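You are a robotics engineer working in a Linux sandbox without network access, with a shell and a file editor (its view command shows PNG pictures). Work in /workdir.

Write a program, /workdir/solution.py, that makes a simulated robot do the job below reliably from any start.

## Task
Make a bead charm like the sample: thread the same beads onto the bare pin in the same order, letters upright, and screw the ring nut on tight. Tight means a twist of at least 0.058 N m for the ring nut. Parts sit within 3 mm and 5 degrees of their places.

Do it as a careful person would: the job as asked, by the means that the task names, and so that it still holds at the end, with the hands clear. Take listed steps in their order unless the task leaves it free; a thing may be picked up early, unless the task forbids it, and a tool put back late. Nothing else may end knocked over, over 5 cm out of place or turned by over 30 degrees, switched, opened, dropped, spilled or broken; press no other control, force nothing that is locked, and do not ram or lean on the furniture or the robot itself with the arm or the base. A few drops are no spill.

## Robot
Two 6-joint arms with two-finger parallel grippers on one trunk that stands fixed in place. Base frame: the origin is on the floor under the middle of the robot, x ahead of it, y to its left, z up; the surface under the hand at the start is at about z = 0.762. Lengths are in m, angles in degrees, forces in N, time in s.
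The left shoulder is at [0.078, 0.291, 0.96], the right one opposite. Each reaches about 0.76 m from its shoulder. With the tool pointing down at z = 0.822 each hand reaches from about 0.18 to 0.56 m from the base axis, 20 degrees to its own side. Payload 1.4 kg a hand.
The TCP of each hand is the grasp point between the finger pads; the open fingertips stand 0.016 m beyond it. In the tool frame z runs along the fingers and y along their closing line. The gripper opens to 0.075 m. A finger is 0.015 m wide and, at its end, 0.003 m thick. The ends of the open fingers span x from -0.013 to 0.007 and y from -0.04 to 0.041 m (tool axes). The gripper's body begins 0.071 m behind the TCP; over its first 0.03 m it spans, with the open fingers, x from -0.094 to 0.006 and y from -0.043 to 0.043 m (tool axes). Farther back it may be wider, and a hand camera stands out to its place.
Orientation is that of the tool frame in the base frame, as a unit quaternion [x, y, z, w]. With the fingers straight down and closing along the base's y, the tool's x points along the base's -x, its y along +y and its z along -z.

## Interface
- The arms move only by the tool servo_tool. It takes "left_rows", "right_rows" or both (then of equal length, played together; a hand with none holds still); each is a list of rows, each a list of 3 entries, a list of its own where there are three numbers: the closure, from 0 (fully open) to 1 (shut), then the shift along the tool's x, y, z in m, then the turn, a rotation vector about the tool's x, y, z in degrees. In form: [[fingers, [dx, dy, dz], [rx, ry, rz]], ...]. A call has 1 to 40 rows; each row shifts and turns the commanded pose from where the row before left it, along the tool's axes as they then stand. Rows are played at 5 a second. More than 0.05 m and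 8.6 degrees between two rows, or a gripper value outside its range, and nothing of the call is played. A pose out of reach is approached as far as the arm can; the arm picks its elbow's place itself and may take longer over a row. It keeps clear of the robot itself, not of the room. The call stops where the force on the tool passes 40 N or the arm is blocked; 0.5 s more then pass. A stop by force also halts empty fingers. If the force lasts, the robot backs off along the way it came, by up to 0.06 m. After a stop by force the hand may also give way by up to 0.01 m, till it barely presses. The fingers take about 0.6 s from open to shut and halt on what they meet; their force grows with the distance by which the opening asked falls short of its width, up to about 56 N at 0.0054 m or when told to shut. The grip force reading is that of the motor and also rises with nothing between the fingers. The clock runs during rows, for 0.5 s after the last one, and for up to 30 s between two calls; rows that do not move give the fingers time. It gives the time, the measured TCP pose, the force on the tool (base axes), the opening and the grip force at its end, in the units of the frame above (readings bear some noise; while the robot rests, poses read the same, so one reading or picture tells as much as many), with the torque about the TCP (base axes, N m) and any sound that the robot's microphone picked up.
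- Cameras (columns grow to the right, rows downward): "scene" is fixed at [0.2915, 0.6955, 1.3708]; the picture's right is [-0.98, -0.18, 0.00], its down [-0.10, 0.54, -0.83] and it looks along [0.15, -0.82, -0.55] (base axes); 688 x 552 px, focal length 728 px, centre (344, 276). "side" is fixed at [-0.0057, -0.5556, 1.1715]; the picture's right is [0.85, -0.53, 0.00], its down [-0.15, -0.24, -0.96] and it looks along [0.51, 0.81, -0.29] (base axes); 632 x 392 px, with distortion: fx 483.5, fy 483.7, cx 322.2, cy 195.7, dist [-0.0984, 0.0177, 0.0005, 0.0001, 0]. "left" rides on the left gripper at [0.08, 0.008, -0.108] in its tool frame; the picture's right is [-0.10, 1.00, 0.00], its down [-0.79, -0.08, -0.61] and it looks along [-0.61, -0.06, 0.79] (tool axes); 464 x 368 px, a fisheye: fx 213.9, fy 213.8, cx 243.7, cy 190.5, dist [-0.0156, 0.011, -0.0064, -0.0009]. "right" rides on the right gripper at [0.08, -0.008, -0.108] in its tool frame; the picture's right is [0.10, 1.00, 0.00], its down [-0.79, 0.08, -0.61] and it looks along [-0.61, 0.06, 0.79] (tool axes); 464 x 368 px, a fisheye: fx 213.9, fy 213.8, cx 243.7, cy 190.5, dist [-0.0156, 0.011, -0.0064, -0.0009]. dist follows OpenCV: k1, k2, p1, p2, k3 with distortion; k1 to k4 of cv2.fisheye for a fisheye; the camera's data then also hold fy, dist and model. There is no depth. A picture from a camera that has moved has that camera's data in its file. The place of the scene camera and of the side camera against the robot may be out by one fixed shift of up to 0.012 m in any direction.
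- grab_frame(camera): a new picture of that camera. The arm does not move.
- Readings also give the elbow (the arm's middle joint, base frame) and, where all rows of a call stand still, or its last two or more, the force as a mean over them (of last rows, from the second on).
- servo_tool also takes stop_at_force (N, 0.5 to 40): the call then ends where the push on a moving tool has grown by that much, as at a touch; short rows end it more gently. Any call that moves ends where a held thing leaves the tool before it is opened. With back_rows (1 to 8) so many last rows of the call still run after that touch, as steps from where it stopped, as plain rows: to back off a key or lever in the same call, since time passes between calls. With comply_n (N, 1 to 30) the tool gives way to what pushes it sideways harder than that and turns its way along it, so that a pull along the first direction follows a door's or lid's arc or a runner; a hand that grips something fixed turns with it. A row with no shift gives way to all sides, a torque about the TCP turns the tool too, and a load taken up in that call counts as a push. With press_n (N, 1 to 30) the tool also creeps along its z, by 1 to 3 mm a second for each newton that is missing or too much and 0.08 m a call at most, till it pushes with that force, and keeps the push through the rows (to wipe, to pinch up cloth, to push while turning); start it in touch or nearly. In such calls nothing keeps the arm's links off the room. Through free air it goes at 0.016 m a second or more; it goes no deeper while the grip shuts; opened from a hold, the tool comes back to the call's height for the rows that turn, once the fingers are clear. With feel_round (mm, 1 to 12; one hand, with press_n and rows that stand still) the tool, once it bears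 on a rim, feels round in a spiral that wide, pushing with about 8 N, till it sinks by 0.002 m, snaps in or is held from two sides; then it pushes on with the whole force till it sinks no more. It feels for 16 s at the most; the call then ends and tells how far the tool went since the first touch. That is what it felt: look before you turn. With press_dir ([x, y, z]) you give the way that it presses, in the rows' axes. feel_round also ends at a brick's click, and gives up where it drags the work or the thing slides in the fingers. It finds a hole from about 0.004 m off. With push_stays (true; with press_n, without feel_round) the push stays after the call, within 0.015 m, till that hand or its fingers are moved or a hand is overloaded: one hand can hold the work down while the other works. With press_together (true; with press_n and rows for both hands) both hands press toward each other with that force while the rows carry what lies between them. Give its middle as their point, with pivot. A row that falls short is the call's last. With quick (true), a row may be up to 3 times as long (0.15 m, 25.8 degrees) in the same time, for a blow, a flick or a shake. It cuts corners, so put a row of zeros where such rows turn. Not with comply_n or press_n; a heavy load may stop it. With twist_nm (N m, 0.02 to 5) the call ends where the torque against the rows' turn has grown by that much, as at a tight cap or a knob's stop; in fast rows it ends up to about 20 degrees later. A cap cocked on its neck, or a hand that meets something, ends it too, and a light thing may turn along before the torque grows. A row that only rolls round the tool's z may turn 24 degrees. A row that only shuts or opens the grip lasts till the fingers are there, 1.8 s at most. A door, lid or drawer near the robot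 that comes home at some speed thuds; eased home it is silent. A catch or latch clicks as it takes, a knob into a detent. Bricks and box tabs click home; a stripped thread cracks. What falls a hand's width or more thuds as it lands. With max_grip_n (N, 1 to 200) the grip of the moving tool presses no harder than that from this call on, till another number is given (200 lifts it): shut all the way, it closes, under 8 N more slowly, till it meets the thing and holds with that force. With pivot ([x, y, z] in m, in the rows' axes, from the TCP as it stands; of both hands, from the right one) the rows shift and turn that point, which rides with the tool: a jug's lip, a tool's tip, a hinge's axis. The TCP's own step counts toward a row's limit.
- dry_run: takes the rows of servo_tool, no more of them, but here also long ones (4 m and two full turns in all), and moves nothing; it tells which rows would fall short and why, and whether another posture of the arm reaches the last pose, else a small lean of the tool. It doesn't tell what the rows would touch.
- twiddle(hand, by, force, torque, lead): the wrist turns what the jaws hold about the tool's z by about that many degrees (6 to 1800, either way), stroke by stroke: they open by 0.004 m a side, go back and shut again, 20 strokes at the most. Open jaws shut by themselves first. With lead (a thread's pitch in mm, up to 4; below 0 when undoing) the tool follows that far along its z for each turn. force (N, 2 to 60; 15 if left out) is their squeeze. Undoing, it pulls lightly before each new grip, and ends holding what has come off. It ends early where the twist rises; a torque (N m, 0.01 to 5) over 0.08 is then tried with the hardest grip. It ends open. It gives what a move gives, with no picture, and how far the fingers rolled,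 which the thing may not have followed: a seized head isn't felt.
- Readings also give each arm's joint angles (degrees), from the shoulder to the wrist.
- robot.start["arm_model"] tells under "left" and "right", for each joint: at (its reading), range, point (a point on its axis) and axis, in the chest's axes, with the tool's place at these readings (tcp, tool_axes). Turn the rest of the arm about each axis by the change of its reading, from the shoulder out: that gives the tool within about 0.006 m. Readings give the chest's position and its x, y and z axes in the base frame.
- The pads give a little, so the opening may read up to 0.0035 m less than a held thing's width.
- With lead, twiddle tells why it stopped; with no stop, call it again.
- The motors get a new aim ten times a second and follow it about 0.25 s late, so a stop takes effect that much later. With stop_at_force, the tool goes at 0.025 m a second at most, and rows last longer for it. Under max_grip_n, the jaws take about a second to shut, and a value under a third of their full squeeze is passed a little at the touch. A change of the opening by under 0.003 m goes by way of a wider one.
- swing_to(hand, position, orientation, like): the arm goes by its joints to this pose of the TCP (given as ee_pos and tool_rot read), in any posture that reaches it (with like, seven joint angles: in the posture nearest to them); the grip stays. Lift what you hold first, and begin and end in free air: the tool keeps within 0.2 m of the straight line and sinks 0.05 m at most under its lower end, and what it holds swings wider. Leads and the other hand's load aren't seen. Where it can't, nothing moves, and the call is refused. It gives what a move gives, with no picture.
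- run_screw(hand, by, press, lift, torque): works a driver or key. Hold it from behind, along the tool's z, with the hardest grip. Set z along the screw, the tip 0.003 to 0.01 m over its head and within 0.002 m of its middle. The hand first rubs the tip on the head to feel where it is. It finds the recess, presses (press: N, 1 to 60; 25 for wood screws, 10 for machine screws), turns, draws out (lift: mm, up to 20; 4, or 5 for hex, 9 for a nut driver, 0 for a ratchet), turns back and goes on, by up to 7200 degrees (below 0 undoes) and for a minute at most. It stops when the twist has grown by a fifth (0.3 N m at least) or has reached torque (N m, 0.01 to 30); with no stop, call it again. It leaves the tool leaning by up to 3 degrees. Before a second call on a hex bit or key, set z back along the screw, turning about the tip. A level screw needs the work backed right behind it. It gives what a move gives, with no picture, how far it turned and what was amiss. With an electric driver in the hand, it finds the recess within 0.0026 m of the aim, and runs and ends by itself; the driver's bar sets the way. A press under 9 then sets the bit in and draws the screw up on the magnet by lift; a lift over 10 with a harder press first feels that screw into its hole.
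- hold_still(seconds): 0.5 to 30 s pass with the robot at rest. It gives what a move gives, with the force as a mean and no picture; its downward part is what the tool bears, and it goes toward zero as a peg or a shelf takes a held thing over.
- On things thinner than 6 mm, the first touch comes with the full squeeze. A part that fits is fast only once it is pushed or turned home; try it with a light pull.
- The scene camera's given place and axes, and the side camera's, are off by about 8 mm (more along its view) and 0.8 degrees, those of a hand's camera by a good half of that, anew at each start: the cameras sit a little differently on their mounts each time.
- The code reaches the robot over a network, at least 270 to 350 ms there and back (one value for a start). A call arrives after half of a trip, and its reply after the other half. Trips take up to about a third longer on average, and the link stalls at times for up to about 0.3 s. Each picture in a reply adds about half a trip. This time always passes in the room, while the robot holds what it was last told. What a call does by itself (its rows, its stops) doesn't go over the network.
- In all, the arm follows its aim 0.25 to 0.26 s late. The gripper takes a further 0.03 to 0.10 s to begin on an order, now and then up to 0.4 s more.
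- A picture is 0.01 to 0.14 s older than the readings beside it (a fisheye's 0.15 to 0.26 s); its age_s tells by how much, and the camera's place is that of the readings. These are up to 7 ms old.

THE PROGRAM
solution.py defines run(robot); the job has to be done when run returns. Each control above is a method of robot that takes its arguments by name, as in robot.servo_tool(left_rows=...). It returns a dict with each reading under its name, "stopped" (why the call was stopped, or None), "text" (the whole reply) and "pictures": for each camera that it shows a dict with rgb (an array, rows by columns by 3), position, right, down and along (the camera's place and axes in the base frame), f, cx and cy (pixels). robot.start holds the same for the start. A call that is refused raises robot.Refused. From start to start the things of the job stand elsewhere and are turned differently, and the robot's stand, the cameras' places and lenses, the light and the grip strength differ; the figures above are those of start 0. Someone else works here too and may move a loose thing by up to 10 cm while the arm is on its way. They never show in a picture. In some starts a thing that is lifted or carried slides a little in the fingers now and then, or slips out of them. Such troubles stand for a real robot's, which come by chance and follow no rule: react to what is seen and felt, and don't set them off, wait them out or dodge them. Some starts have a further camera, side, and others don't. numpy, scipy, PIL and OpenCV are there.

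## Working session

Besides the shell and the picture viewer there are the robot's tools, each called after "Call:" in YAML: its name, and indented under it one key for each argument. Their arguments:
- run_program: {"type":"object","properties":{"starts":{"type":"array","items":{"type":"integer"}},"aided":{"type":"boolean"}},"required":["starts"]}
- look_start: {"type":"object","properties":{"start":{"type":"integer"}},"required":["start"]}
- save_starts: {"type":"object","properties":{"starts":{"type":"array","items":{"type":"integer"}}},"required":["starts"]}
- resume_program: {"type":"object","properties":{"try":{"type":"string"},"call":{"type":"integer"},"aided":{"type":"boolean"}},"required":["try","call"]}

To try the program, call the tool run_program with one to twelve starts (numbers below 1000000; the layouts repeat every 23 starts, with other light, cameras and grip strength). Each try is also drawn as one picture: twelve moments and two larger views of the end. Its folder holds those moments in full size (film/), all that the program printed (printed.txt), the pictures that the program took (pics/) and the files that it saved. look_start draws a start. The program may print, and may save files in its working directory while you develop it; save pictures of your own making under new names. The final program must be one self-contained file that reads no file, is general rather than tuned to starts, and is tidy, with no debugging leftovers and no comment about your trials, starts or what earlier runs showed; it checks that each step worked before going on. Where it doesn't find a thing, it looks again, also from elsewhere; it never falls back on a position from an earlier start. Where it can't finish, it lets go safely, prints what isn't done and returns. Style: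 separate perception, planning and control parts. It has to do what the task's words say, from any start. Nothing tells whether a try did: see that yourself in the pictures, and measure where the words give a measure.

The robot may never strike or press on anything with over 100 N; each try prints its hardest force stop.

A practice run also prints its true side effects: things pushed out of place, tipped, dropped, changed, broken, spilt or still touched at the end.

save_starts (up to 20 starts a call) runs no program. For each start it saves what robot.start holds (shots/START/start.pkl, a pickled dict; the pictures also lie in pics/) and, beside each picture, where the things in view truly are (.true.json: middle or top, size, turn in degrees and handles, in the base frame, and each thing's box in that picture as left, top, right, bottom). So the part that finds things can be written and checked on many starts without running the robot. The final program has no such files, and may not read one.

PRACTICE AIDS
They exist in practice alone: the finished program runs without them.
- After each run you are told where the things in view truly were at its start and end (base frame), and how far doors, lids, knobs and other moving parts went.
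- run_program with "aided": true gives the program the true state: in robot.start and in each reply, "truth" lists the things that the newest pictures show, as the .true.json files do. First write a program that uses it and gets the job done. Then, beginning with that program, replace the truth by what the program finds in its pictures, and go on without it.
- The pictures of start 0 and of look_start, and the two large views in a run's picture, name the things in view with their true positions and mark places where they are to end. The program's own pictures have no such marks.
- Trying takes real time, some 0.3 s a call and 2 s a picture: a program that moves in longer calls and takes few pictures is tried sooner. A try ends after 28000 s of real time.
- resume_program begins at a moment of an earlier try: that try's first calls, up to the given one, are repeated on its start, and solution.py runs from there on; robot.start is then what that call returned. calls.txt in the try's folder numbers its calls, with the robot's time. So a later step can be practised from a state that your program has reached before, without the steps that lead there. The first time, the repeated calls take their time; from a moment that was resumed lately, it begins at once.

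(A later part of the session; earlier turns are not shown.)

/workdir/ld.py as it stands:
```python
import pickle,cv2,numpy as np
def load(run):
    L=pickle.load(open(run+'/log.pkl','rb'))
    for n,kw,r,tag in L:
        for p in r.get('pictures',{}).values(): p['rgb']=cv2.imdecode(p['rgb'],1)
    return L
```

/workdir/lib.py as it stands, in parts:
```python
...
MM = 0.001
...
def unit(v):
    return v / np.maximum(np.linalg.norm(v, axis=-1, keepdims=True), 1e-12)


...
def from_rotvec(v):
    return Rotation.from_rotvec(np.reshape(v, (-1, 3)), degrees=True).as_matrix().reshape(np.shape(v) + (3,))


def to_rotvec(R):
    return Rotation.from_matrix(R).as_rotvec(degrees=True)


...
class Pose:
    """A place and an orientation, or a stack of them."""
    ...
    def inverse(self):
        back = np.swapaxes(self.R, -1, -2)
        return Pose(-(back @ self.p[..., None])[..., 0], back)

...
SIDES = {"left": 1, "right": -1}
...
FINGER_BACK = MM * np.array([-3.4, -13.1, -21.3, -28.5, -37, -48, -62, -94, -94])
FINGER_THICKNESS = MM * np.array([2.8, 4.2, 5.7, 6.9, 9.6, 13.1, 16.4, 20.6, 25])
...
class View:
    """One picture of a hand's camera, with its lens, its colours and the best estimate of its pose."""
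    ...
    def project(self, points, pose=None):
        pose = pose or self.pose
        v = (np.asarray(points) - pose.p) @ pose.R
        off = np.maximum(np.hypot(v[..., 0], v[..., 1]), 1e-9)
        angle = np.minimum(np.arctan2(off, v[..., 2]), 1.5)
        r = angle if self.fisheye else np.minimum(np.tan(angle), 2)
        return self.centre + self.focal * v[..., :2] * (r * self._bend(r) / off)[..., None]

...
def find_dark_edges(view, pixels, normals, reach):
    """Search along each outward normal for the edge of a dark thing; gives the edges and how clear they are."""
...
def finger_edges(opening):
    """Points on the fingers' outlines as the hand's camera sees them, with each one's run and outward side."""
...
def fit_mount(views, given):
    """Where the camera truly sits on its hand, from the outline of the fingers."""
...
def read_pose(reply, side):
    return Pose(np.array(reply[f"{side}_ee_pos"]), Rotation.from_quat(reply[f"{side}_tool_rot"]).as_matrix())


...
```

```bash
cd /workdir; cat >> ld.py <<'E'
import glob
from lib import *
np.set_printoptions(precision=2,suppress=True,linewidth=170)
RUNS=sorted(glob.glob('runs/005_*')+glob.glob('runs/006_*'),key=lambda r:int(r.split('start')[1]))
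def raw(run):
    "start reply, [(side, picture, last reply, tag, truth)]"
    L=load(run); last=L[0][2]; out=[]; T={t['name']:t for t in last.get('truth',[])}
    for n,kw,r,tag in L[1:]:
        if 'left_ee_pos' in r: last=r
        for t in r.get('truth',[]) or []: T[t['name']]=t
        for c,p in r.get('pictures',{}).items(): out.append((c,p,last,tag,dict(T)))
    return L[0][2],out
E
cat > an10.py <<'E'
from ld import *
import lib
D=[];G={}
for run in RUNS:
    st,P=raw(run)
    for s in SIDES:
        V=[View(p,r[s+'_opening']) for c,p,r,tag,T in P if c==s and tag in('survey','tip')]
        G[run,s]=read_pose(st,s).inverse()@View(st['pictures'][s],0).pose
        D.append((run,s,V,fit_mount(V,G[run,s])))
zs=np.array([16,8,0,-8,-16,-24.])
m=np.r_[lib.FINGER_BACK[:6]*1e3,lib.FINGER_THICKNESS[:6]*1e3,2,0,0,0]; m0=m.copy()
def model(m,op):
    z=np.linspace(14,-22,19); out=[]
    for sg in (1,-1):
        out+=[np.c_[6+0*z,sg*(op*500+np.interp(-z,-zs,m[6:12])),z],np.c_[np.interp(-z,-zs,m[:6]),sg*(op*500+m[13]+m[14]*(16-z)/40),z],np.tile([6,sg*(op*500+m[12]),16+m[15]],(3,1))]
    return np.vstack(out)*MM
def cam(g,e): return Pose(g.p+e[:3]*MM,from_rotvec(e[3:])@g.R)
E=np.array([np.r_[(M.p-G[r,s].p)*1e3,to_rotvec(M.R@G[r,s].R.T)] for r,s,V,M in D]); print(E.mean(0),E.std(0))
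for it in range(5):
    N=len(m)+E.size; H=np.zeros((N,N)); g=np.zeros(N); allr=[]
    for k,(run,s,V,M) in enumerate(D):
        for v in V:
            c=cam(G[run,s],E[k]); p0,pr,po=(v.project(x,c) for x in finger_edges(v.opening)); n=unit(pr-p0)[:,::-1]*(1,-1); n*=np.sign(((po-p0)*n).sum(1))[:,None]
            X,w=find_dark_edges(v,v.project(model(m,v.opening),c),n,2); w=w*(w>.4)
            f=lambda m,e:((v.project(model(m,v.opening),cam(G[run,s],e))-X)*n).sum(1)*w
            r=f(m,E[k]); W=1/(1+(r/.4)**2)/.3**2; allr.append(r)
            J=np.array([(f(m+1e-2*a,E[k])-r)/1e-2 for a in np.eye(len(m))]+[(f(m,E[k]+1e-2*a)-r)/1e-2 for a in np.eye(6)]).T
            idx=np.r_[np.arange(len(m)),len(m)+6*k+np.arange(6)]; H[np.ix_(idx,idx)]+=J.T@(J*W[:,None]); g[idx]+=J.T@(W*r)
    pr=np.r_[np.full(len(m),1/5**2),np.tile([1/16]*3+[1/0.3**2]*3,len(D))]; pr[15]=1e6; pr[13:15]=1e6; pr[7]=1e6; H+=np.diag(pr); g+=pr*np.r_[m-m0,E.ravel()]
    dx=-np.linalg.solve(H,g); m+=dx[:len(m)]; E+=dx[len(m):].reshape(-1,6)
    print(np.median(np.abs(allr)),m)
print(E.mean(0),E.std(0)); print(np.mean(allr,0))
E
python an10.py
```

```text
[-2.59  0.04  2.4  -0.06  0.84  0.13] [3.96 2.57 4.18 0.25 0.38 0.23]
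0.30826521771283805 [ -4.05 -11.83 -18.17 -22.58 -24.84 -24.22   2.77   4.2    5.7    6.93   9.71  13.19   1.57   0.     0.     0.  ]
0.16161918799419994 [ -4.07 -11.53 -18.15 -22.67 -26.13 -28.93   2.72   4.2    5.64   6.89   9.55  13.06   3.4    0.01   0.     0.  ]
0.15316625453007776 [ -5.67 -12.89 -19.41 -24.22 -28.91 -32.76   2.95   4.2    5.72   7.05   9.81  13.34  14.91   0.01   0.    -0.  ]
0.11934029272027358 [ -4.87 -12.32 -18.74 -23.51 -28.29 -32.68   2.87   4.2    5.71   6.99   9.77  13.28   7.29   0.01   0.    -0.  ]
0.1179505805113188 [ -4.76 -12.15 -18.66 -23.38 -28.24 -32.95   2.84   4.2    5.69   6.96   9.71  13.22   1.83   0.01   0.     0.  ]
[-0.44  0.02  1.55 -0.06  0.05  0.11] [3.99 2.61 4.19 0.27 0.35 0.27]
[ 0.02  0.   -0.04 -0.07 -0.03 -0.   -0.    0.04 -0.   -0.04 -0.09 -0.13  0.16  0.18  0.04 -0.11 -0.07 -0.02  0.02  0.01  0.02  0.02  0.05  0.02 -0.    0.01  0.09  0.13
  0.16  0.2   0.24  0.28  0.3   0.34  0.37  0.41  0.42  0.44  0.02  0.02  0.02 -0.01 -0.02 -0.05 -0.06 -0.03 -0.01  0.02  0.04 -0.01 -0.04 -0.09 -0.14  0.16  0.15  0.04
 -0.11 -0.08 -0.02  0.03 -0.01  0.02  0.05  0.04  0.02 -0.02  0.01  0.09  0.11  0.18  0.21  0.23  0.3   0.32  0.36  0.4   0.41  0.47  0.47 -0.02 -0.02 -0.02]
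```

```bash
cd /workdir && ls && ls src dev && wc -l src/*.py && cat src/00_head.py src/10_known.py src/12_arm.py
```

```text
an1.py
an10.py
an2.py
an3.py
an4.py
an5.py
an6.py
an7.py
an8.py
an9.py
build.sh
cs.py
dev
e1.py
e2.py
explib.py
fake.py
kin.py
kin0.py
ld.py
lib.py
mk.sh
mont.py
pics
runs
shots
solution.py
src
start0
t1.py
t2.py
tr.py
v
dev:
e3.py
log.py

src:
00_head.py
10_known.py
12_arm.py
20_view.py
30_gauge.py
32_chart.py
40_plan.py
50_control.py
  105 src/00_head.py
  104 src/10_known.py
   73 src/12_arm.py
  204 src/20_view.py
  138 src/30_gauge.py
   22 src/32_chart.py
  103 src/40_plan.py
   92 src/50_control.py
  841 total
"""Copy a sample bead charm: thread its beads onto the bare pin and screw the ring nut on.

The file has four parts: what is known beforehand, perception, planning and control; the job
at the end ties them together.  Lengths are in m and angles in degrees, in the base frame.
"""
from dataclasses import dataclass, field
from itertools import product
from typing import Callable

import cv2
import numpy as np
from scipy import ndimage
from scipy.linalg import block_diag
from scipy.optimize import least_squares
from scipy.spatial.transform import Rotation

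# ======================================================================================
# Geometry
# ======================================================================================

MM = 0.001
EX, EY, UP = np.eye(3)


def unit(v):
    return v / np.maximum(np.linalg.norm(v, axis=-1, keepdims=True), 1e-12)


def norm(v):
    return float(np.linalg.norm(v))


def from_rotvec(v):
    return Rotation.from_rotvec(np.reshape(v, (-1, 3)), degrees=True).as_matrix().reshape(np.shape(v) + (3,))


def to_rotvec(R):
    return Rotation.from_matrix(R).as_rotvec(degrees=True)


def turn(axis, degrees):
    return from_rotvec(np.multiply.outer(degrees, axis))


def angle_between(a, b):
    return float(np.degrees(np.arccos(np.clip(unit(a) @ unit(b), -1, 1))))


def shortest_turn(a, b):
    """The smallest rotation that takes direction a to direction b."""
    axis = np.cross(a, b)
    return turn(unit(axis if norm(axis) > 1e-9 else np.cross(a, [0.6, 0.8, 0.0])), angle_between(a, b))


def heading(v):
    return float(np.degrees(np.arctan2(v[1], v[0])))


def level(azimuth):
    return turn(UP, azimuth) @ EX


def wrap(angle, period=360.0):
    return (angle + period / 2) % period - period / 2


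def tool_frame(azimuth, lean):
    """Tool axes with a level closing line and the fingers leaning from straight down toward the azimuth."""
    return turn(UP, azimuth) @ turn(EY, -np.asarray(lean)) @ np.diag([-1.0, 1.0, -1.0])


@dataclass
class Pose:
    """A place and an orientation, or a stack of them."""
    p: np.ndarray
    R: np.ndarray = field(default_factory=lambda: np.eye(3))

    def __matmul__(self, other):
        return Pose(self.p + (self.R @ other.p[..., None])[..., 0], self.R @ other.R)

    def __getitem__(self, index):
        return Pose(self.p[index], self.R[index])

    def inverse(self):
        back = np.swapaxes(self.R, -1, -2)
        return Pose(-(back @ self.p[..., None])[..., 0], back)

    def apply(self, points):
        return np.asarray(points) @ np.swapaxes(self.R, -1, -2) + (self.p[:, None] if self.p.ndim > 1 else self.p)

    def shifted(self, by):
        return Pose(self.p + by, self.R)

    def turned(self, R, about):
        return Pose(about + R @ (self.p - about), R @ self.R)

    def toward(self, other, share):
        return Pose(self.p + np.multiply.outer(share, other.p - self.p),
                    turn(to_rotvec(other.R @ self.R.T), share) @ self.R)

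    @property
    def axis(self):
        return self.R[..., 2]


# ======================================================================================
# Known beforehand: the kit's parts
# ======================================================================================

TABLE_Z = 0.762
BOARD_Z = TABLE_Z + 6 * MM
HOLE_RADIUS = 3 * MM
PIN_FOOT_Z = TABLE_Z + 24 * MM
PIN_TIP_Z = TABLE_Z + 174 * MM
SAMPLE_FOOT_Z = TABLE_Z + 37 * MM
SAMPLE_TOP_Z = TABLE_Z + 210 * MM
CRUISE_Z = TABLE_Z + 270 * MM


def rounded_box(*outside, radius):
    """Distance to a box with rounded edges, from the distances beyond its faces."""
    beyond = sum(np.maximum(d + radius, 0) ** 2 for d in outside) ** 0.5
    return beyond + np.minimum(np.maximum.reduce(outside) + radius, 0) - radius


def disc_distance(x, y, z):
    return rounded_box(np.sqrt(x * x + y * y) - 13, np.abs(z) - 6, radius=5.5)


def round_distance(x, y, z):
    return np.maximum(np.sqrt(x * x + y * y + z * z) - 11, np.abs(z) - 9.5)


def barrel_distance(x, y, z):
    return np.maximum(np.sqrt((np.sqrt(x * x + y * y) + 13.5) ** 2 + z * z) - 23, np.abs(z) - 11)


def cube_distance(x, y, z):
    return rounded_box(np.abs(x) - 9, np.abs(y) - 9, np.abs(z) - 9, radius=0.5)


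def nut_distance(x, y, z):
    r = np.sqrt(x * x + y * y)
    body = np.maximum.reduce([r - 8, -17.5 - z, z + 3.5, 0.75 * (r - 8) + 0.66 * (z + 8)])
    ring = np.sqrt((np.sqrt(x * x + (z - 6.2) ** 2) - 9.3) ** 2 + y * y) - 2
    return np.minimum(body, ring)


def tip_distance(x, y, z):
    r = np.sqrt(x * x + y * y)
    return np.maximum.reduce([r - 2.5, z, 0.82 * (r - 1.5) + 0.57 * z])


@dataclass(frozen=True, eq=False)
class Shape:
    """A part's form about its middle, with z along its hole; `distance` works in mm."""
    name: str
    height: float
    width: float
    radius: float
    distance: Callable


DISC = Shape("disc", 12 * MM, 26 * MM, 13.2 * MM, disc_distance)
ROUND = Shape("round", 19 * MM, 22 * MM, 11 * MM, round_distance)
BARREL = Shape("barrel", 22 * MM, 19 * MM, 13 * MM, barrel_distance)
CUBE = Shape("letter", 18 * MM, 18 * MM, 15.5 * MM, cube_distance)
NUT = Shape("nut", 35 * MM, 23 * MM, 19.5 * MM, nut_distance)
TIP = Shape("tip", 24 * MM, 5 * MM, 12 * MM, tip_distance)

# log(R/G), log(B/G) and log brightness, each against that of the table top
COLOURS = {
    "black": (-0.22, 0.31, -0.85), "white": (-0.23, 0.27, 0.45), "teal": (-1.02, 0.27, -0.50),
    "green": (-0.76, -0.28, -0.30), "yellow": (-0.11, -0.66, 0.10), "orange": (0.28, -0.34, -0.15),
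    "pink": (0.18, 0.48, 0.15), "purple": (0.13, 0.88, -0.20), "red": (0.69, 0.40, -0.35),
    "blue": (-0.65, 0.90, -0.50), "gold": (0.06, -0.55, -0.20),
}
WOOD, BOARD, PAPER = (0.0, 0.0, 0.0), (-0.27, 0.35, 0.0), (-0.14, 0.39, 0.48)
HUES = {name: ("warm" if name in ("yellow", "orange", "gold") else name) for name in COLOURS}

# The strokes of each letter, in mm from the middle of a face
LETTERS = {
    "A": [[(-4.2, -5), (0, 5), (4.2, -5)], [(-2.5, -2), (2.5, -2)]],
    "E": [[(3.5, 5), (-3, 5), (-3, -5), (3.5, -5)], [(-3, 0), (3, 0)]],
    "K": [[(-3.5, 5), (-3.5, -5)], [(3.5, 5), (-2.5, 0), (4, -5)]],
    "M": [[(-4.2, -5), (-4.2, 5), (0, -2.5), (4.2, 5), (4.2, -5)]],
    "T": [[(-4, 5), (4, 5)], [(0, 5), (0, -5)]],
}


@dataclass(frozen=True, eq=False)
class Kind:
    colour: str
    shape: Shape
    letter: str = ""

    def __str__(self):
        return "ring nut" if self.shape is NUT else f"{self.colour} {self.shape.name} bead"


BEADS = [
    Kind("black", DISC), Kind("white", DISC), Kind("yellow", DISC), Kind("teal", BARREL), Kind("blue", BARREL),
    Kind("purple", ROUND), Kind("red", ROUND), Kind("pink", CUBE, "M"), Kind("orange", CUBE, "A"),
    Kind("yellow", CUBE, "K"), Kind("green", CUBE, "E"), Kind("white", CUBE, "T"),
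]
RING_NUT = Kind("gold", NUT)
PIN_TIP = Kind("white", TIP)


# ======================================================================================
# Known beforehand: the robot's arms and hands
# ======================================================================================

SIDES = {"left": 1, "right": -1}
FULL_OPENING = 75 * MM
FINGER_FRONT = 6 * MM
FINGER_Z = MM * np.array([16, 8, 0, -8, -16, -24, -32, -42, -55])
FINGER_BACK = MM * np.array([-3.4, -13.1, -21.3, -28.5, -37, -48, -62, -94, -94])
FINGER_THICKNESS = MM * np.array([2.8, 4.2, 5.7, 6.9, 9.6, 13.1, 16.4, 20.6, 25])
FINGER_CORNER = np.array([FINGER_FRONT, 0, FINGER_Z[0]])


def finger_sections(opening, z):
    """The corners (inner front, outer front, inner back) of both fingers at the depths z, in tool axes."""
    back, thickness = (np.interp(-z, -FINGER_Z, row) for row in (FINGER_BACK, FINGER_THICKNESS))
    front, inner = np.full_like(z, FINGER_FRONT), np.full_like(z, opening / 2)
    corners = np.array([[front, inner, z], [front, inner + thickness, z], [back, inner, z]]).transpose(0, 2, 1)
    return np.array([corners, corners * (1, -1, 1)])


class Linkage:
    """One arm's kinematics: base yaw, three pitch joints, wrist yaw and tool roll."""
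    AXES = np.array([UP, EY, EY, EY, EX, UP])
    LINKS = np.array([[0.02, 0, 0], [0, 0, 0.264], [-0.06, 0, 0.245], [0, 0, 0.074], [0, 0, 0], [0.044, 0, 0.1662]])
    LIMITS = np.array([[-140, 140], [-88, 118], [2, 175], [-88, 88], [-88, 88], [-118, 118]])
    MASSES = np.array([0, 1.4, 1.0, 0.45, 0.35, 0.6])

    def __init__(self, base):
        self.base = base

    def chain(self, joints):
        """The tool's pose, and a point on each joint's axis and that axis."""
        joints = np.asarray(joints, float)
        pose, pivots, axes = Pose(np.broadcast_to(self.base, joints.shape[:-1] + (3,))), [], []
        for index, (axis, link) in enumerate(zip(self.AXES, self.LINKS)):
            R = pose.R @ turn(axis, joints[..., index])
            pivots.append(pose.p)
            axes.append(R @ axis)
            pose = Pose(pose.p + R @ link, R)
        return pose, np.stack(pivots, -2), np.stack(axes, -2)

    def tool(self, joints):
        return self.chain(joints)[0]

    def joints(self, tool):
        wrist = tool.p - tool.R @ self.LINKS[5] - self.base
        yaw = np.degrees(np.arctan2(wrist[..., 1], wrist[..., 0]))
        R = turn(UP, -yaw) @ tool.R
        pitch = np.arctan2(R[..., 0, 2], R[..., 2, 2]) % (2 * np.pi)
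        out = np.hypot(wrist[..., 0], wrist[..., 1]) - self.LINKS[0, 0] - self.LINKS[3, 2] * np.sin(pitch)
        up = wrist[..., 2] - self.LINKS[3, 2] * np.cos(pitch)
        upper, fore = norm(self.LINKS[1]), norm(self.LINKS[2])
        bend = np.arccos(np.clip((out ** 2 + up ** 2 - upper ** 2 - fore ** 2) / (2 * upper * fore), -1, 1))
        shoulder = np.arctan2(out, up) - np.arctan2(fore * np.sin(bend), upper + fore * np.cos(bend))
        elbow = bend - np.arctan2(self.LINKS[2, 0], self.LINKS[2, 2])
        rest = [shoulder, elbow, pitch - shoulder - elbow, -np.arcsin(np.clip(R[..., 1, 2], -1, 1)),
                np.arctan2(R[..., 1, 0], R[..., 1, 1])]
        return np.stack([yaw, *np.degrees(rest)], -1)

    def leeway(self, joints):
        """Degrees left to the nearest joint limit or to the stretched elbow."""
        to_limits = np.minimum(joints - self.LIMITS[:, 0], self.LIMITS[:, 1] - joints).min(-1)
        return np.minimum(to_limits, (joints[..., 2] - 24) / 2)

    def gravity_torques(self, joints):
        tool, pivots, axes = self.chain(joints)
        middles = (pivots + np.concatenate([pivots[..., 1:, :], (tool.p - 0.04 * tool.axis)[..., None, :]], -2)) / 2
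        beyond = np.triu(np.ones((6, 6))) * self.MASSES
        moments = beyond @ middles - beyond.sum(1)[:, None] * pivots
        return np.sum(np.cross(moments, -9.81 * UP) * axes, -1)
```

```bash
cd /workdir && cat src/20_view.py src/30_gauge.py src/32_chart.py
```

```text
# ======================================================================================
# Perception: single pictures
# ======================================================================================

def step(x):
    return np.clip(0.5 + x / 2, 0, 1).astype(np.float32)


def grown(mask, pixels):
    disc = cv2.getStructuringElement(cv2.MORPH_ELLIPSE, (2 * pixels + 1, 2 * pixels + 1))
    return cv2.dilate(mask.astype(np.uint8), disc) > 0


def sample(image, pixels):
    flat = np.ascontiguousarray(pixels, np.float32).reshape(-1, 2)
    padded = np.resize(flat, (-(-len(flat) // 1000), 1000, 2))
    values = cv2.remap(image, padded, None, cv2.INTER_LINEAR, borderMode=cv2.BORDER_REPLICATE)
    return values.reshape(-1, *image.shape[2:])[:len(flat)].reshape(pixels.shape[:-1] + image.shape[2:])


def tones_of(rgb):
    log = np.log(np.maximum(rgb, 0) + 8)
    return np.stack([log[..., 0] - log[..., 1], log[..., 2] - log[..., 1], log.mean(-1)], -1)


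class View:
    """One picture of a hand's camera, with its lens, its colours and the best estimate of its pose."""

    def __init__(self, picture, opening):
        self.rgb = np.asarray(picture["rgb"], np.float32)
        self.focal = np.array([picture["f"], picture.get("fy", picture["f"])])
        self.centre = np.array([picture["cx"], picture["cy"]]) - 0.5
        self.fisheye = picture.get("model") == "fisheye"
        self.dist = np.asarray(picture.get("dist", np.zeros(4)))
        axes = np.array([picture["right"], picture["down"], picture["along"]]).T
        self.pose = Pose(np.array(picture["position"]), from_rotvec(to_rotvec(axes)))
        self.opening = opening
        self.clear = self.shows(np.dstack(np.indices(self.rgb.shape[:2])[::-1]))
        tones = tones_of(cv2.GaussianBlur(self.rgb, (0, 0), 0.5))
        red, blue, bright = tones.transpose(2, 0, 1)
        wood = (red > 0.14) & (red < 0.45) & (blue < -0.15) & (blue > -0.55) & (bright > 4.0)
        self.wood_tone = np.median(tones[wood], axis=0) if wood.sum() > 1500 else np.float32([0.24, -0.30, 4.9])
        self.tones = tones - self.wood_tone

    def _bend(self, r):
        k, r2 = self.dist, r * r
        return 1 + r2 * (k[0] + r2 * (k[1] + self.fisheye * r2 * (k[2] + r2 * k[3])))

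    def project(self, points, pose=None):
        pose = pose or self.pose
        v = (np.asarray(points) - pose.p) @ pose.R
        off = np.maximum(np.hypot(v[..., 0], v[..., 1]), 1e-9)
        angle = np.minimum(np.arctan2(off, v[..., 2]), 1.5)
        r = angle if self.fisheye else np.minimum(np.tan(angle), 2)
        return self.centre + self.focal * v[..., :2] * (r * self._bend(r) / off)[..., None]

    def rays(self, pixels):
        """Directions in the camera's own axes."""
        m = (np.asarray(pixels, float) - self.centre) / self.focal
        bent = r = np.maximum(np.linalg.norm(m, axis=-1, keepdims=True), 1e-9)
        for _ in range(5):
            r = bent / self._bend(r)
        angle = r if self.fisheye else np.arctan(r)
        return np.concatenate([m / bent * np.sin(angle), np.cos(angle)], -1)

    def at_height(self, ray, z):
        direction = self.pose.R @ ray
        return self.pose.p + direction * (z - self.pose.p[2]) / min(direction[2], -1e-3)

    def scale(self, point):
        """Pixels per metre at a point."""
        return self.focal[0] / norm(point - self.pose.p)

    def shows(self, pixels, margin=2.0):
        height, width = self.rgb.shape[:2]
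        inside = np.all((pixels >= margin) & (pixels <= (width - 1 - margin, height - 1 - margin)), axis=-1)
        return inside & (np.linalg.norm((pixels - self.centre) / self.focal, axis=-1) < 1.06 - margin / self.focal[0])

    def is_clear(self, pixels):
        return sample(self.clear.astype(np.float32), pixels) > 0.99

    def hide_hand(self, mount):
        """Leave out the pixels that the camera's own hand covers."""
        covered = np.zeros(self.rgb.shape[:2], np.uint8)
        pieces = [finger[:, k:k + 2].reshape(-1, 3) for finger in finger_sections(self.opening, FINGER_Z)
                  for k in range(len(FINGER_Z) - 1)]
        pieces.append(MM * np.array(list(product((-94, 8), np.linspace(-54, 54, 7), (-66, -100, -200)))))
        for piece in pieces:
            outline = cv2.convexHull(np.round(16 * self.project(piece, mount)).astype(np.int32))
            cv2.fillConvexPoly(covered, outline, 1, shift=4)
        self.clear &= ~grown(covered, 2)

    def likeness(self, hue):
        """For each pixel, from 0 to 1, how much it looks like the hue and unlike its possible surroundings."""
        chroma, bright = self.tones[..., :2], self.tones[..., 2]
        if hue in ("black", "white", "board"):
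            own = np.float32(COLOURS.get(hue, BOARD)[:2])
            neutral = step((0.2 - np.linalg.norm(chroma - own, axis=-1)) / 0.08)
            not_pink = step((0.1 - (chroma - own) @ np.float32([0.7, 0.7])) / 0.04)
            return neutral * {"black": step((-0.45 - bright) / 0.15), "white": step((bright - 0.14) / 0.12) * not_pink,
                              "board": step((0.33 - np.abs(bright + 0.1)) / 0.08)}[hue]
        if hue == "wood":
            return step((0.15 - np.linalg.norm(chroma, axis=-1)) / 0.05) * step((bright + 0.55) / 0.1)
        rivals = [WOOD, BOARD, PAPER] + [tone for name, tone in COLOURS.items() if HUES[name] != hue]
        rate = np.zeros_like(bright)
        for own in (np.float32(tone[:2]) for name, tone in COLOURS.items() if HUES[name] == hue):
            gaps = own - np.float32(rivals)[:, :2]
            normals = gaps / np.sum(gaps * gaps, axis=1, keepdims=True)
            nearest = (normals @ chroma.reshape(-1, 2).T - (normals @ own)[:, None]).min(0)
            rate = np.maximum(rate, step((nearest.reshape(rate.shape) + 0.5) / 0.25))
        return rate


@dataclass(eq=False)
class Blob:
    """A patch of one hue that has about a bead's size."""
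    hue: str
    ray: np.ndarray
    spread: float
    wood: float
    board: float
    dark: float


def find_blobs(view):
    grounds = [view.likeness(name) for name in ("wood", "board")] + [step((-0.3 - view.tones[..., 2]) / 0.1)]
    blobs = []
    for hue in sorted(set(HUES.values())):
        likeness = view.likeness(hue)
        mask = cv2.morphologyEx(((likeness > 0.5) & view.clear).astype(np.uint8), cv2.MORPH_CLOSE, np.ones((3, 3)))
        for contour in cv2.findContours(mask, cv2.RETR_EXTERNAL, cv2.CHAIN_APPROX_SIMPLE)[0]:
            x, y, width, height = cv2.boundingRect(contour)
            if not (3 <= min(width, height) and max(width, height) <= min(80, 3.5 * min(width, height))):
                continue
            window = np.s_[max(y - 6, 0):y + height + 6, max(x - 6, 0):x + width + 6]
            corner = np.array([window[1].start, window[0].start])
            body = cv2.fillConvexPoly(np.zeros_like(mask[window]), cv2.convexHull(contour - corner), 1) > 0
            fringe = grown(body, 1)
            if not view.clear[window][fringe].all():
                continue
            weights = np.where(~grown(~body, 1), 1, likeness[window])[fringe]
            ray = unit(weights @ view.rays(np.argwhere(fringe)[:, ::-1] + corner))
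            ring = grown(body, 5) & ~grown(body, 2) & view.clear[window]
            if ring.any():
                blobs.append(Blob(hue, ray, np.sqrt(weights.sum()) / view.focal[0],
                                  *(float(ground[window][ring].mean()) for ground in grounds)))
    return blobs


def find_dark_edges(view, pixels, normals, reach):
    """Search along each outward normal for the edge of a dark thing; gives the edges and how clear they are."""
    steps = np.arange(-reach - 2.5, reach + 2.6, 0.5)
    bright = sample(view.tones[..., 2], pixels[:, None] + steps[:, None] * normals[:, None])
    means = ndimage.uniform_filter1d(bright, 3, axis=1)
    inside, outside, middles = means[:, 1:-7], means[:, 7:-1], steps[4:-4]
    rise = np.maximum(outside - inside, 0)
    clarity = step((-0.3 - inside) / 0.15) * (1 - 0.85 * step((-0.3 - outside) / 0.15)) * rise / (rise + 0.09)
    best = np.argmax(clarity * (1 - 0.3 * (middles / reach) ** 2), axis=1)
    offsets = middles[best]
    for _ in range(2):
        fine = offsets[:, None] + np.arange(-2, 2.1, 0.5)
        grey = sample(view.rgb, pixels[:, None] + fine[..., None] * normals[:, None]).sum(-1)
        slope = np.maximum(np.diff(grey, axis=1), 0) ** 2 + 1e-9
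        offsets = (slope * (fine[:, 1:] - 0.25)).sum(1) / slope.sum(1)
    return pixels + offsets[:, None] * normals, clarity[np.arange(len(best)), best]


def finger_edges(opening):
    """Points on the fingers' outlines as the hand's camera sees them, with each one's run and outward side."""
    depths = np.linspace(14, -22, 19) * MM
    here, further = finger_sections(opening, depths), finger_sections(opening, depths - MM)
    points, runs, outward = [], [], []
    for side, finger, next_finger in zip((1, -1), here, further):
        end = np.tile(FINGER_CORNER + side * (opening / 2 + 2 * MM) * EY, (3, 1))
        points += [finger[1], finger[2], end]
        runs += [next_finger[1], next_finger[2], end + MM * EY]
        outward += [finger[1] + side * MM * EY, finger[2] - side * MM * EY, end + MM * UP]
    return np.vstack(points), np.vstack(runs), np.vstack(outward)


def fit_mount(views, given):
    """Where the camera truly sits on its hand, from the outline of the fingers."""
    def mount(error):
        return Pose(given.p + error[:3] * MM, from_rotvec(error[3:]) @ given.R)

    outlines, error = [finger_edges(view.opening) for view in views], np.zeros(6)
    for reach in (18, 12, 7, 4, 3, 2):
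        found = []
        for view, outline in zip(views, outlines):
            pixels, run, outward = (view.project(points, mount(error)) for points in outline)
            normals = unit(run - pixels)[:, ::-1] * (1, -1)
            normals *= np.sign(np.sum((outward - pixels) * normals, axis=1, keepdims=True))
            edges, clarity = find_dark_edges(view, pixels, normals, reach)
            found.append((view, outline[0], edges, normals * (clarity * (clarity > 0.4) / (0.1 * reach + 0.1))[:, None]))

        def misfit(trial):
            rows = [np.sum((view.project(points, mount(trial)) - edges) * normals, axis=1)
                    for view, points, edges, normals in found]
            return np.concatenate(rows + [trial / (5, 5, 5, 0.3, 0.3, 0.3)])

        error = least_squares(misfit, error, loss="soft_l1").x
    return mount(error)


# ======================================================================================
# Perception: the arms' true poses and the landmarks' places, from all pictures together
# ======================================================================================

class ArmModel:
    """How a hand's true pose follows from its joint readings.

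    The errors are: joint offsets, joint flex under gravity, a turn and a shift of the tool, and a shift of the base.
    """
    SPREAD = np.r_[[2.5] * 6, 0.01, 0.3, 0.4, 0.8, 0.8, 0.8, [0.7] * 3, [1.5 * MM] * 3, MM, MM, 3 * MM]
    PLAY = np.array([0.10, 0.10, 0.12, 0.20, 0.20, 0.25])

    def __init__(self, linkage, mount, slots):
        self.linkage, self.mount, self.slots = linkage, mount, slots
        self.errors = np.zeros(len(self.SPREAD))

    def _bent(self, joints):
        return self.errors[:6] + self.errors[6:12] * self.linkage.gravity_torques(joints)

    def _tool_error(self):
        return Pose(self.errors[15:18], from_rotvec(self.errors[12:15]))

    def chain(self, joints, play=0.0):
        tool, pivots, axes = self.linkage.chain(joints + self._bent(joints) + play)
        return (tool @ self._tool_error()).shifted(self.errors[18:]), pivots + self.errors[18:], axes

    def hand(self, joints, play=0.0):
        return self.chain(joints, play)[0]

    def joints(self, hand, play=0.0):
        """The readings at which the hand truly has this pose."""
        true = self.linkage.joints(hand.shifted(-self.errors[18:]) @ self._tool_error().inverse()) - play
        return true - self._bent(true - self._bent(true))


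@dataclass(eq=False)
class Landmark:
    slots: np.ndarray
    place: np.ndarray
    expected: np.ndarray
    spread: np.ndarray


@dataclass(eq=False)
class Shot:
    """A picture with the readings at which it was taken and what has been recognised in it."""
    arm: ArmModel
    view: View
    joints: np.ndarray
    blobs: list = field(default_factory=list)
    play: np.ndarray = field(default_factory=lambda: np.zeros(6))
    sightings: dict = field(default_factory=dict)
    equations: tuple = None

    @property
    def hand(self):
        return self.arm.hand(self.joints, self.play)

    def refresh(self):
        self.view.pose = self.hand @ self.arm.mount

    def sight(self, landmark, point, across, along=np.inf):
        """Note that the landmark shows at this point in the camera's axes, give or take so much."""
        weights = shortest_turn(UP, point).T / np.array([across, across, along])[:, None]
        self.sightings[landmark] = point, weights


class Gauge:
    """Least-squares adjustment of the arms' errors and the landmarks' places."""

    def __init__(self):
        self.size, self.arms, self.landmarks, self.shots = 0, [], [], []

    def _slots(self, count):
        self.size += count
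        return np.arange(self.size - count, self.size)

    def add_arm(self, linkage, mount):
        self.arms.append(ArmModel(linkage, mount, self._slots(len(ArmModel.SPREAD))))
        return self.arms[-1]

    def add_landmark(self, place, spread):
        self.landmarks.append(Landmark(self._slots(3), np.array(place), np.array(place), np.array(spread)))
        return self.landmarks[-1]

    def adjust(self, shots, tolerances=(6, 3, 2)):
        """Work the given shots in anew, doubting sightings that are off by more than so many spreads."""
        for tolerance in tolerances:
            plays = [(shot, self._linearise(shot, tolerance)) for shot in shots]
            values = self._solve()
            for shot, play in plays:
                shot.play = play(values)
        for shot in shots:
            shot.refresh()

    def _solve(self):
        matrix, vector = np.zeros((self.size, self.size)), np.zeros(self.size)
        for arm in self.arms:
            matrix[arm.slots, arm.slots] = arm.SPREAD ** -2
        for mark in self.landmarks:
            weights = 1 / (mark.spread ** 2 + (mark.place - mark.expected) ** 2 / 2)
            matrix[mark.slots, mark.slots], vector[mark.slots] = weights, weights * mark.expected
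        for slots, block, part in (shot.equations for shot in self.shots if shot.equations):
            matrix[np.ix_(slots, slots)] += block
            vector[slots] += part
        values = np.linalg.solve(matrix, vector)
        for arm in self.arms:
            arm.errors = values[arm.slots]
        for mark in self.landmarks:
            mark.place = values[mark.slots]
        return values

    @staticmethod
    def _linearise(shot, tolerance):
        """Store the shot's normal equations with its joint play eliminated; gives a function for that play."""
        arm, marks = shot.arm, list(shot.sightings)
        if not marks:
            shot.equations = None
            return lambda values: np.zeros(6)
        hand, pivots, axes = arm.chain(shot.joints, shot.play)
        camera = hand @ arm.mount
        places = np.array([mark.place for mark in marks])
        points, weights = (np.array(column) for column in zip(*shot.sightings.values()))
        misfit = np.einsum("nij,nj->ni", weights, camera.inverse().apply(places) - points)
        trust = (1 + np.sum(misfit ** 2, axis=1) / tolerance ** 2) ** -0.5
        by_place = weights @ camera.R.T * trust[:, None, None]
        axes, pivots = np.vstack([axes, hand.R.T]), np.vstack([pivots, np.tile(hand.p, (3, 1))])
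        by_turn = -np.einsum("nij,nkj->nik", by_place, np.cross(np.radians(axes), places[:, None] - pivots))
        by_play = by_turn[..., :6].reshape(-1, 6)
        slopes = np.hstack([by_play, by_play * arm.linkage.gravity_torques(shot.joints), by_turn[..., 6:].reshape(-1, 3),
                            -(by_place @ hand.R).reshape(-1, 3), -by_place.reshape(-1, 3), block_diag(*by_place)])
        wanted = slopes @ np.r_[arm.errors, places.ravel()] + by_play @ shot.play - (misfit * trust[:, None]).ravel()
        firmness = np.linalg.inv(np.eye(len(wanted)) + (by_play * arm.PLAY ** 2) @ by_play.T)
        slots = np.concatenate([arm.slots] + [mark.slots for mark in marks])
        shot.equations = slots, slopes.T @ firmness @ slopes, slopes.T @ firmness @ wanted
        return lambda values: arm.PLAY ** 2 * (by_play.T @ firmness @ (wanted - slopes @ values[slots]))


# ======================================================================================
# Perception: the table and what stands on it
# ======================================================================================

CHART_CORNER, CHART_CELL, CHART_SIZE = np.array([0.10, -0.50]), 2.5 * MM, (480, 320)


def chart_cells(points):
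    return (points[..., :2] - CHART_CORNER) / CHART_CELL


def chart_points(z):
    rows, columns = np.indices(CHART_SIZE)
    return np.dstack([CHART_CORNER[0] + CHART_CELL * columns, CHART_CORNER[1] + CHART_CELL * rows, np.full(CHART_SIZE, z)])


def distance_to(region):
    """For each cell of the chart the distance to the region, negative inside it."""
    outside, inside = (cv2.distanceTransform(m.astype(np.uint8), cv2.DIST_L2, 5) for m in (~region, region))
    return CHART_CELL * np.clip(np.where(region, 0.5 - inside, outside - 0.5), -400, 400)
```

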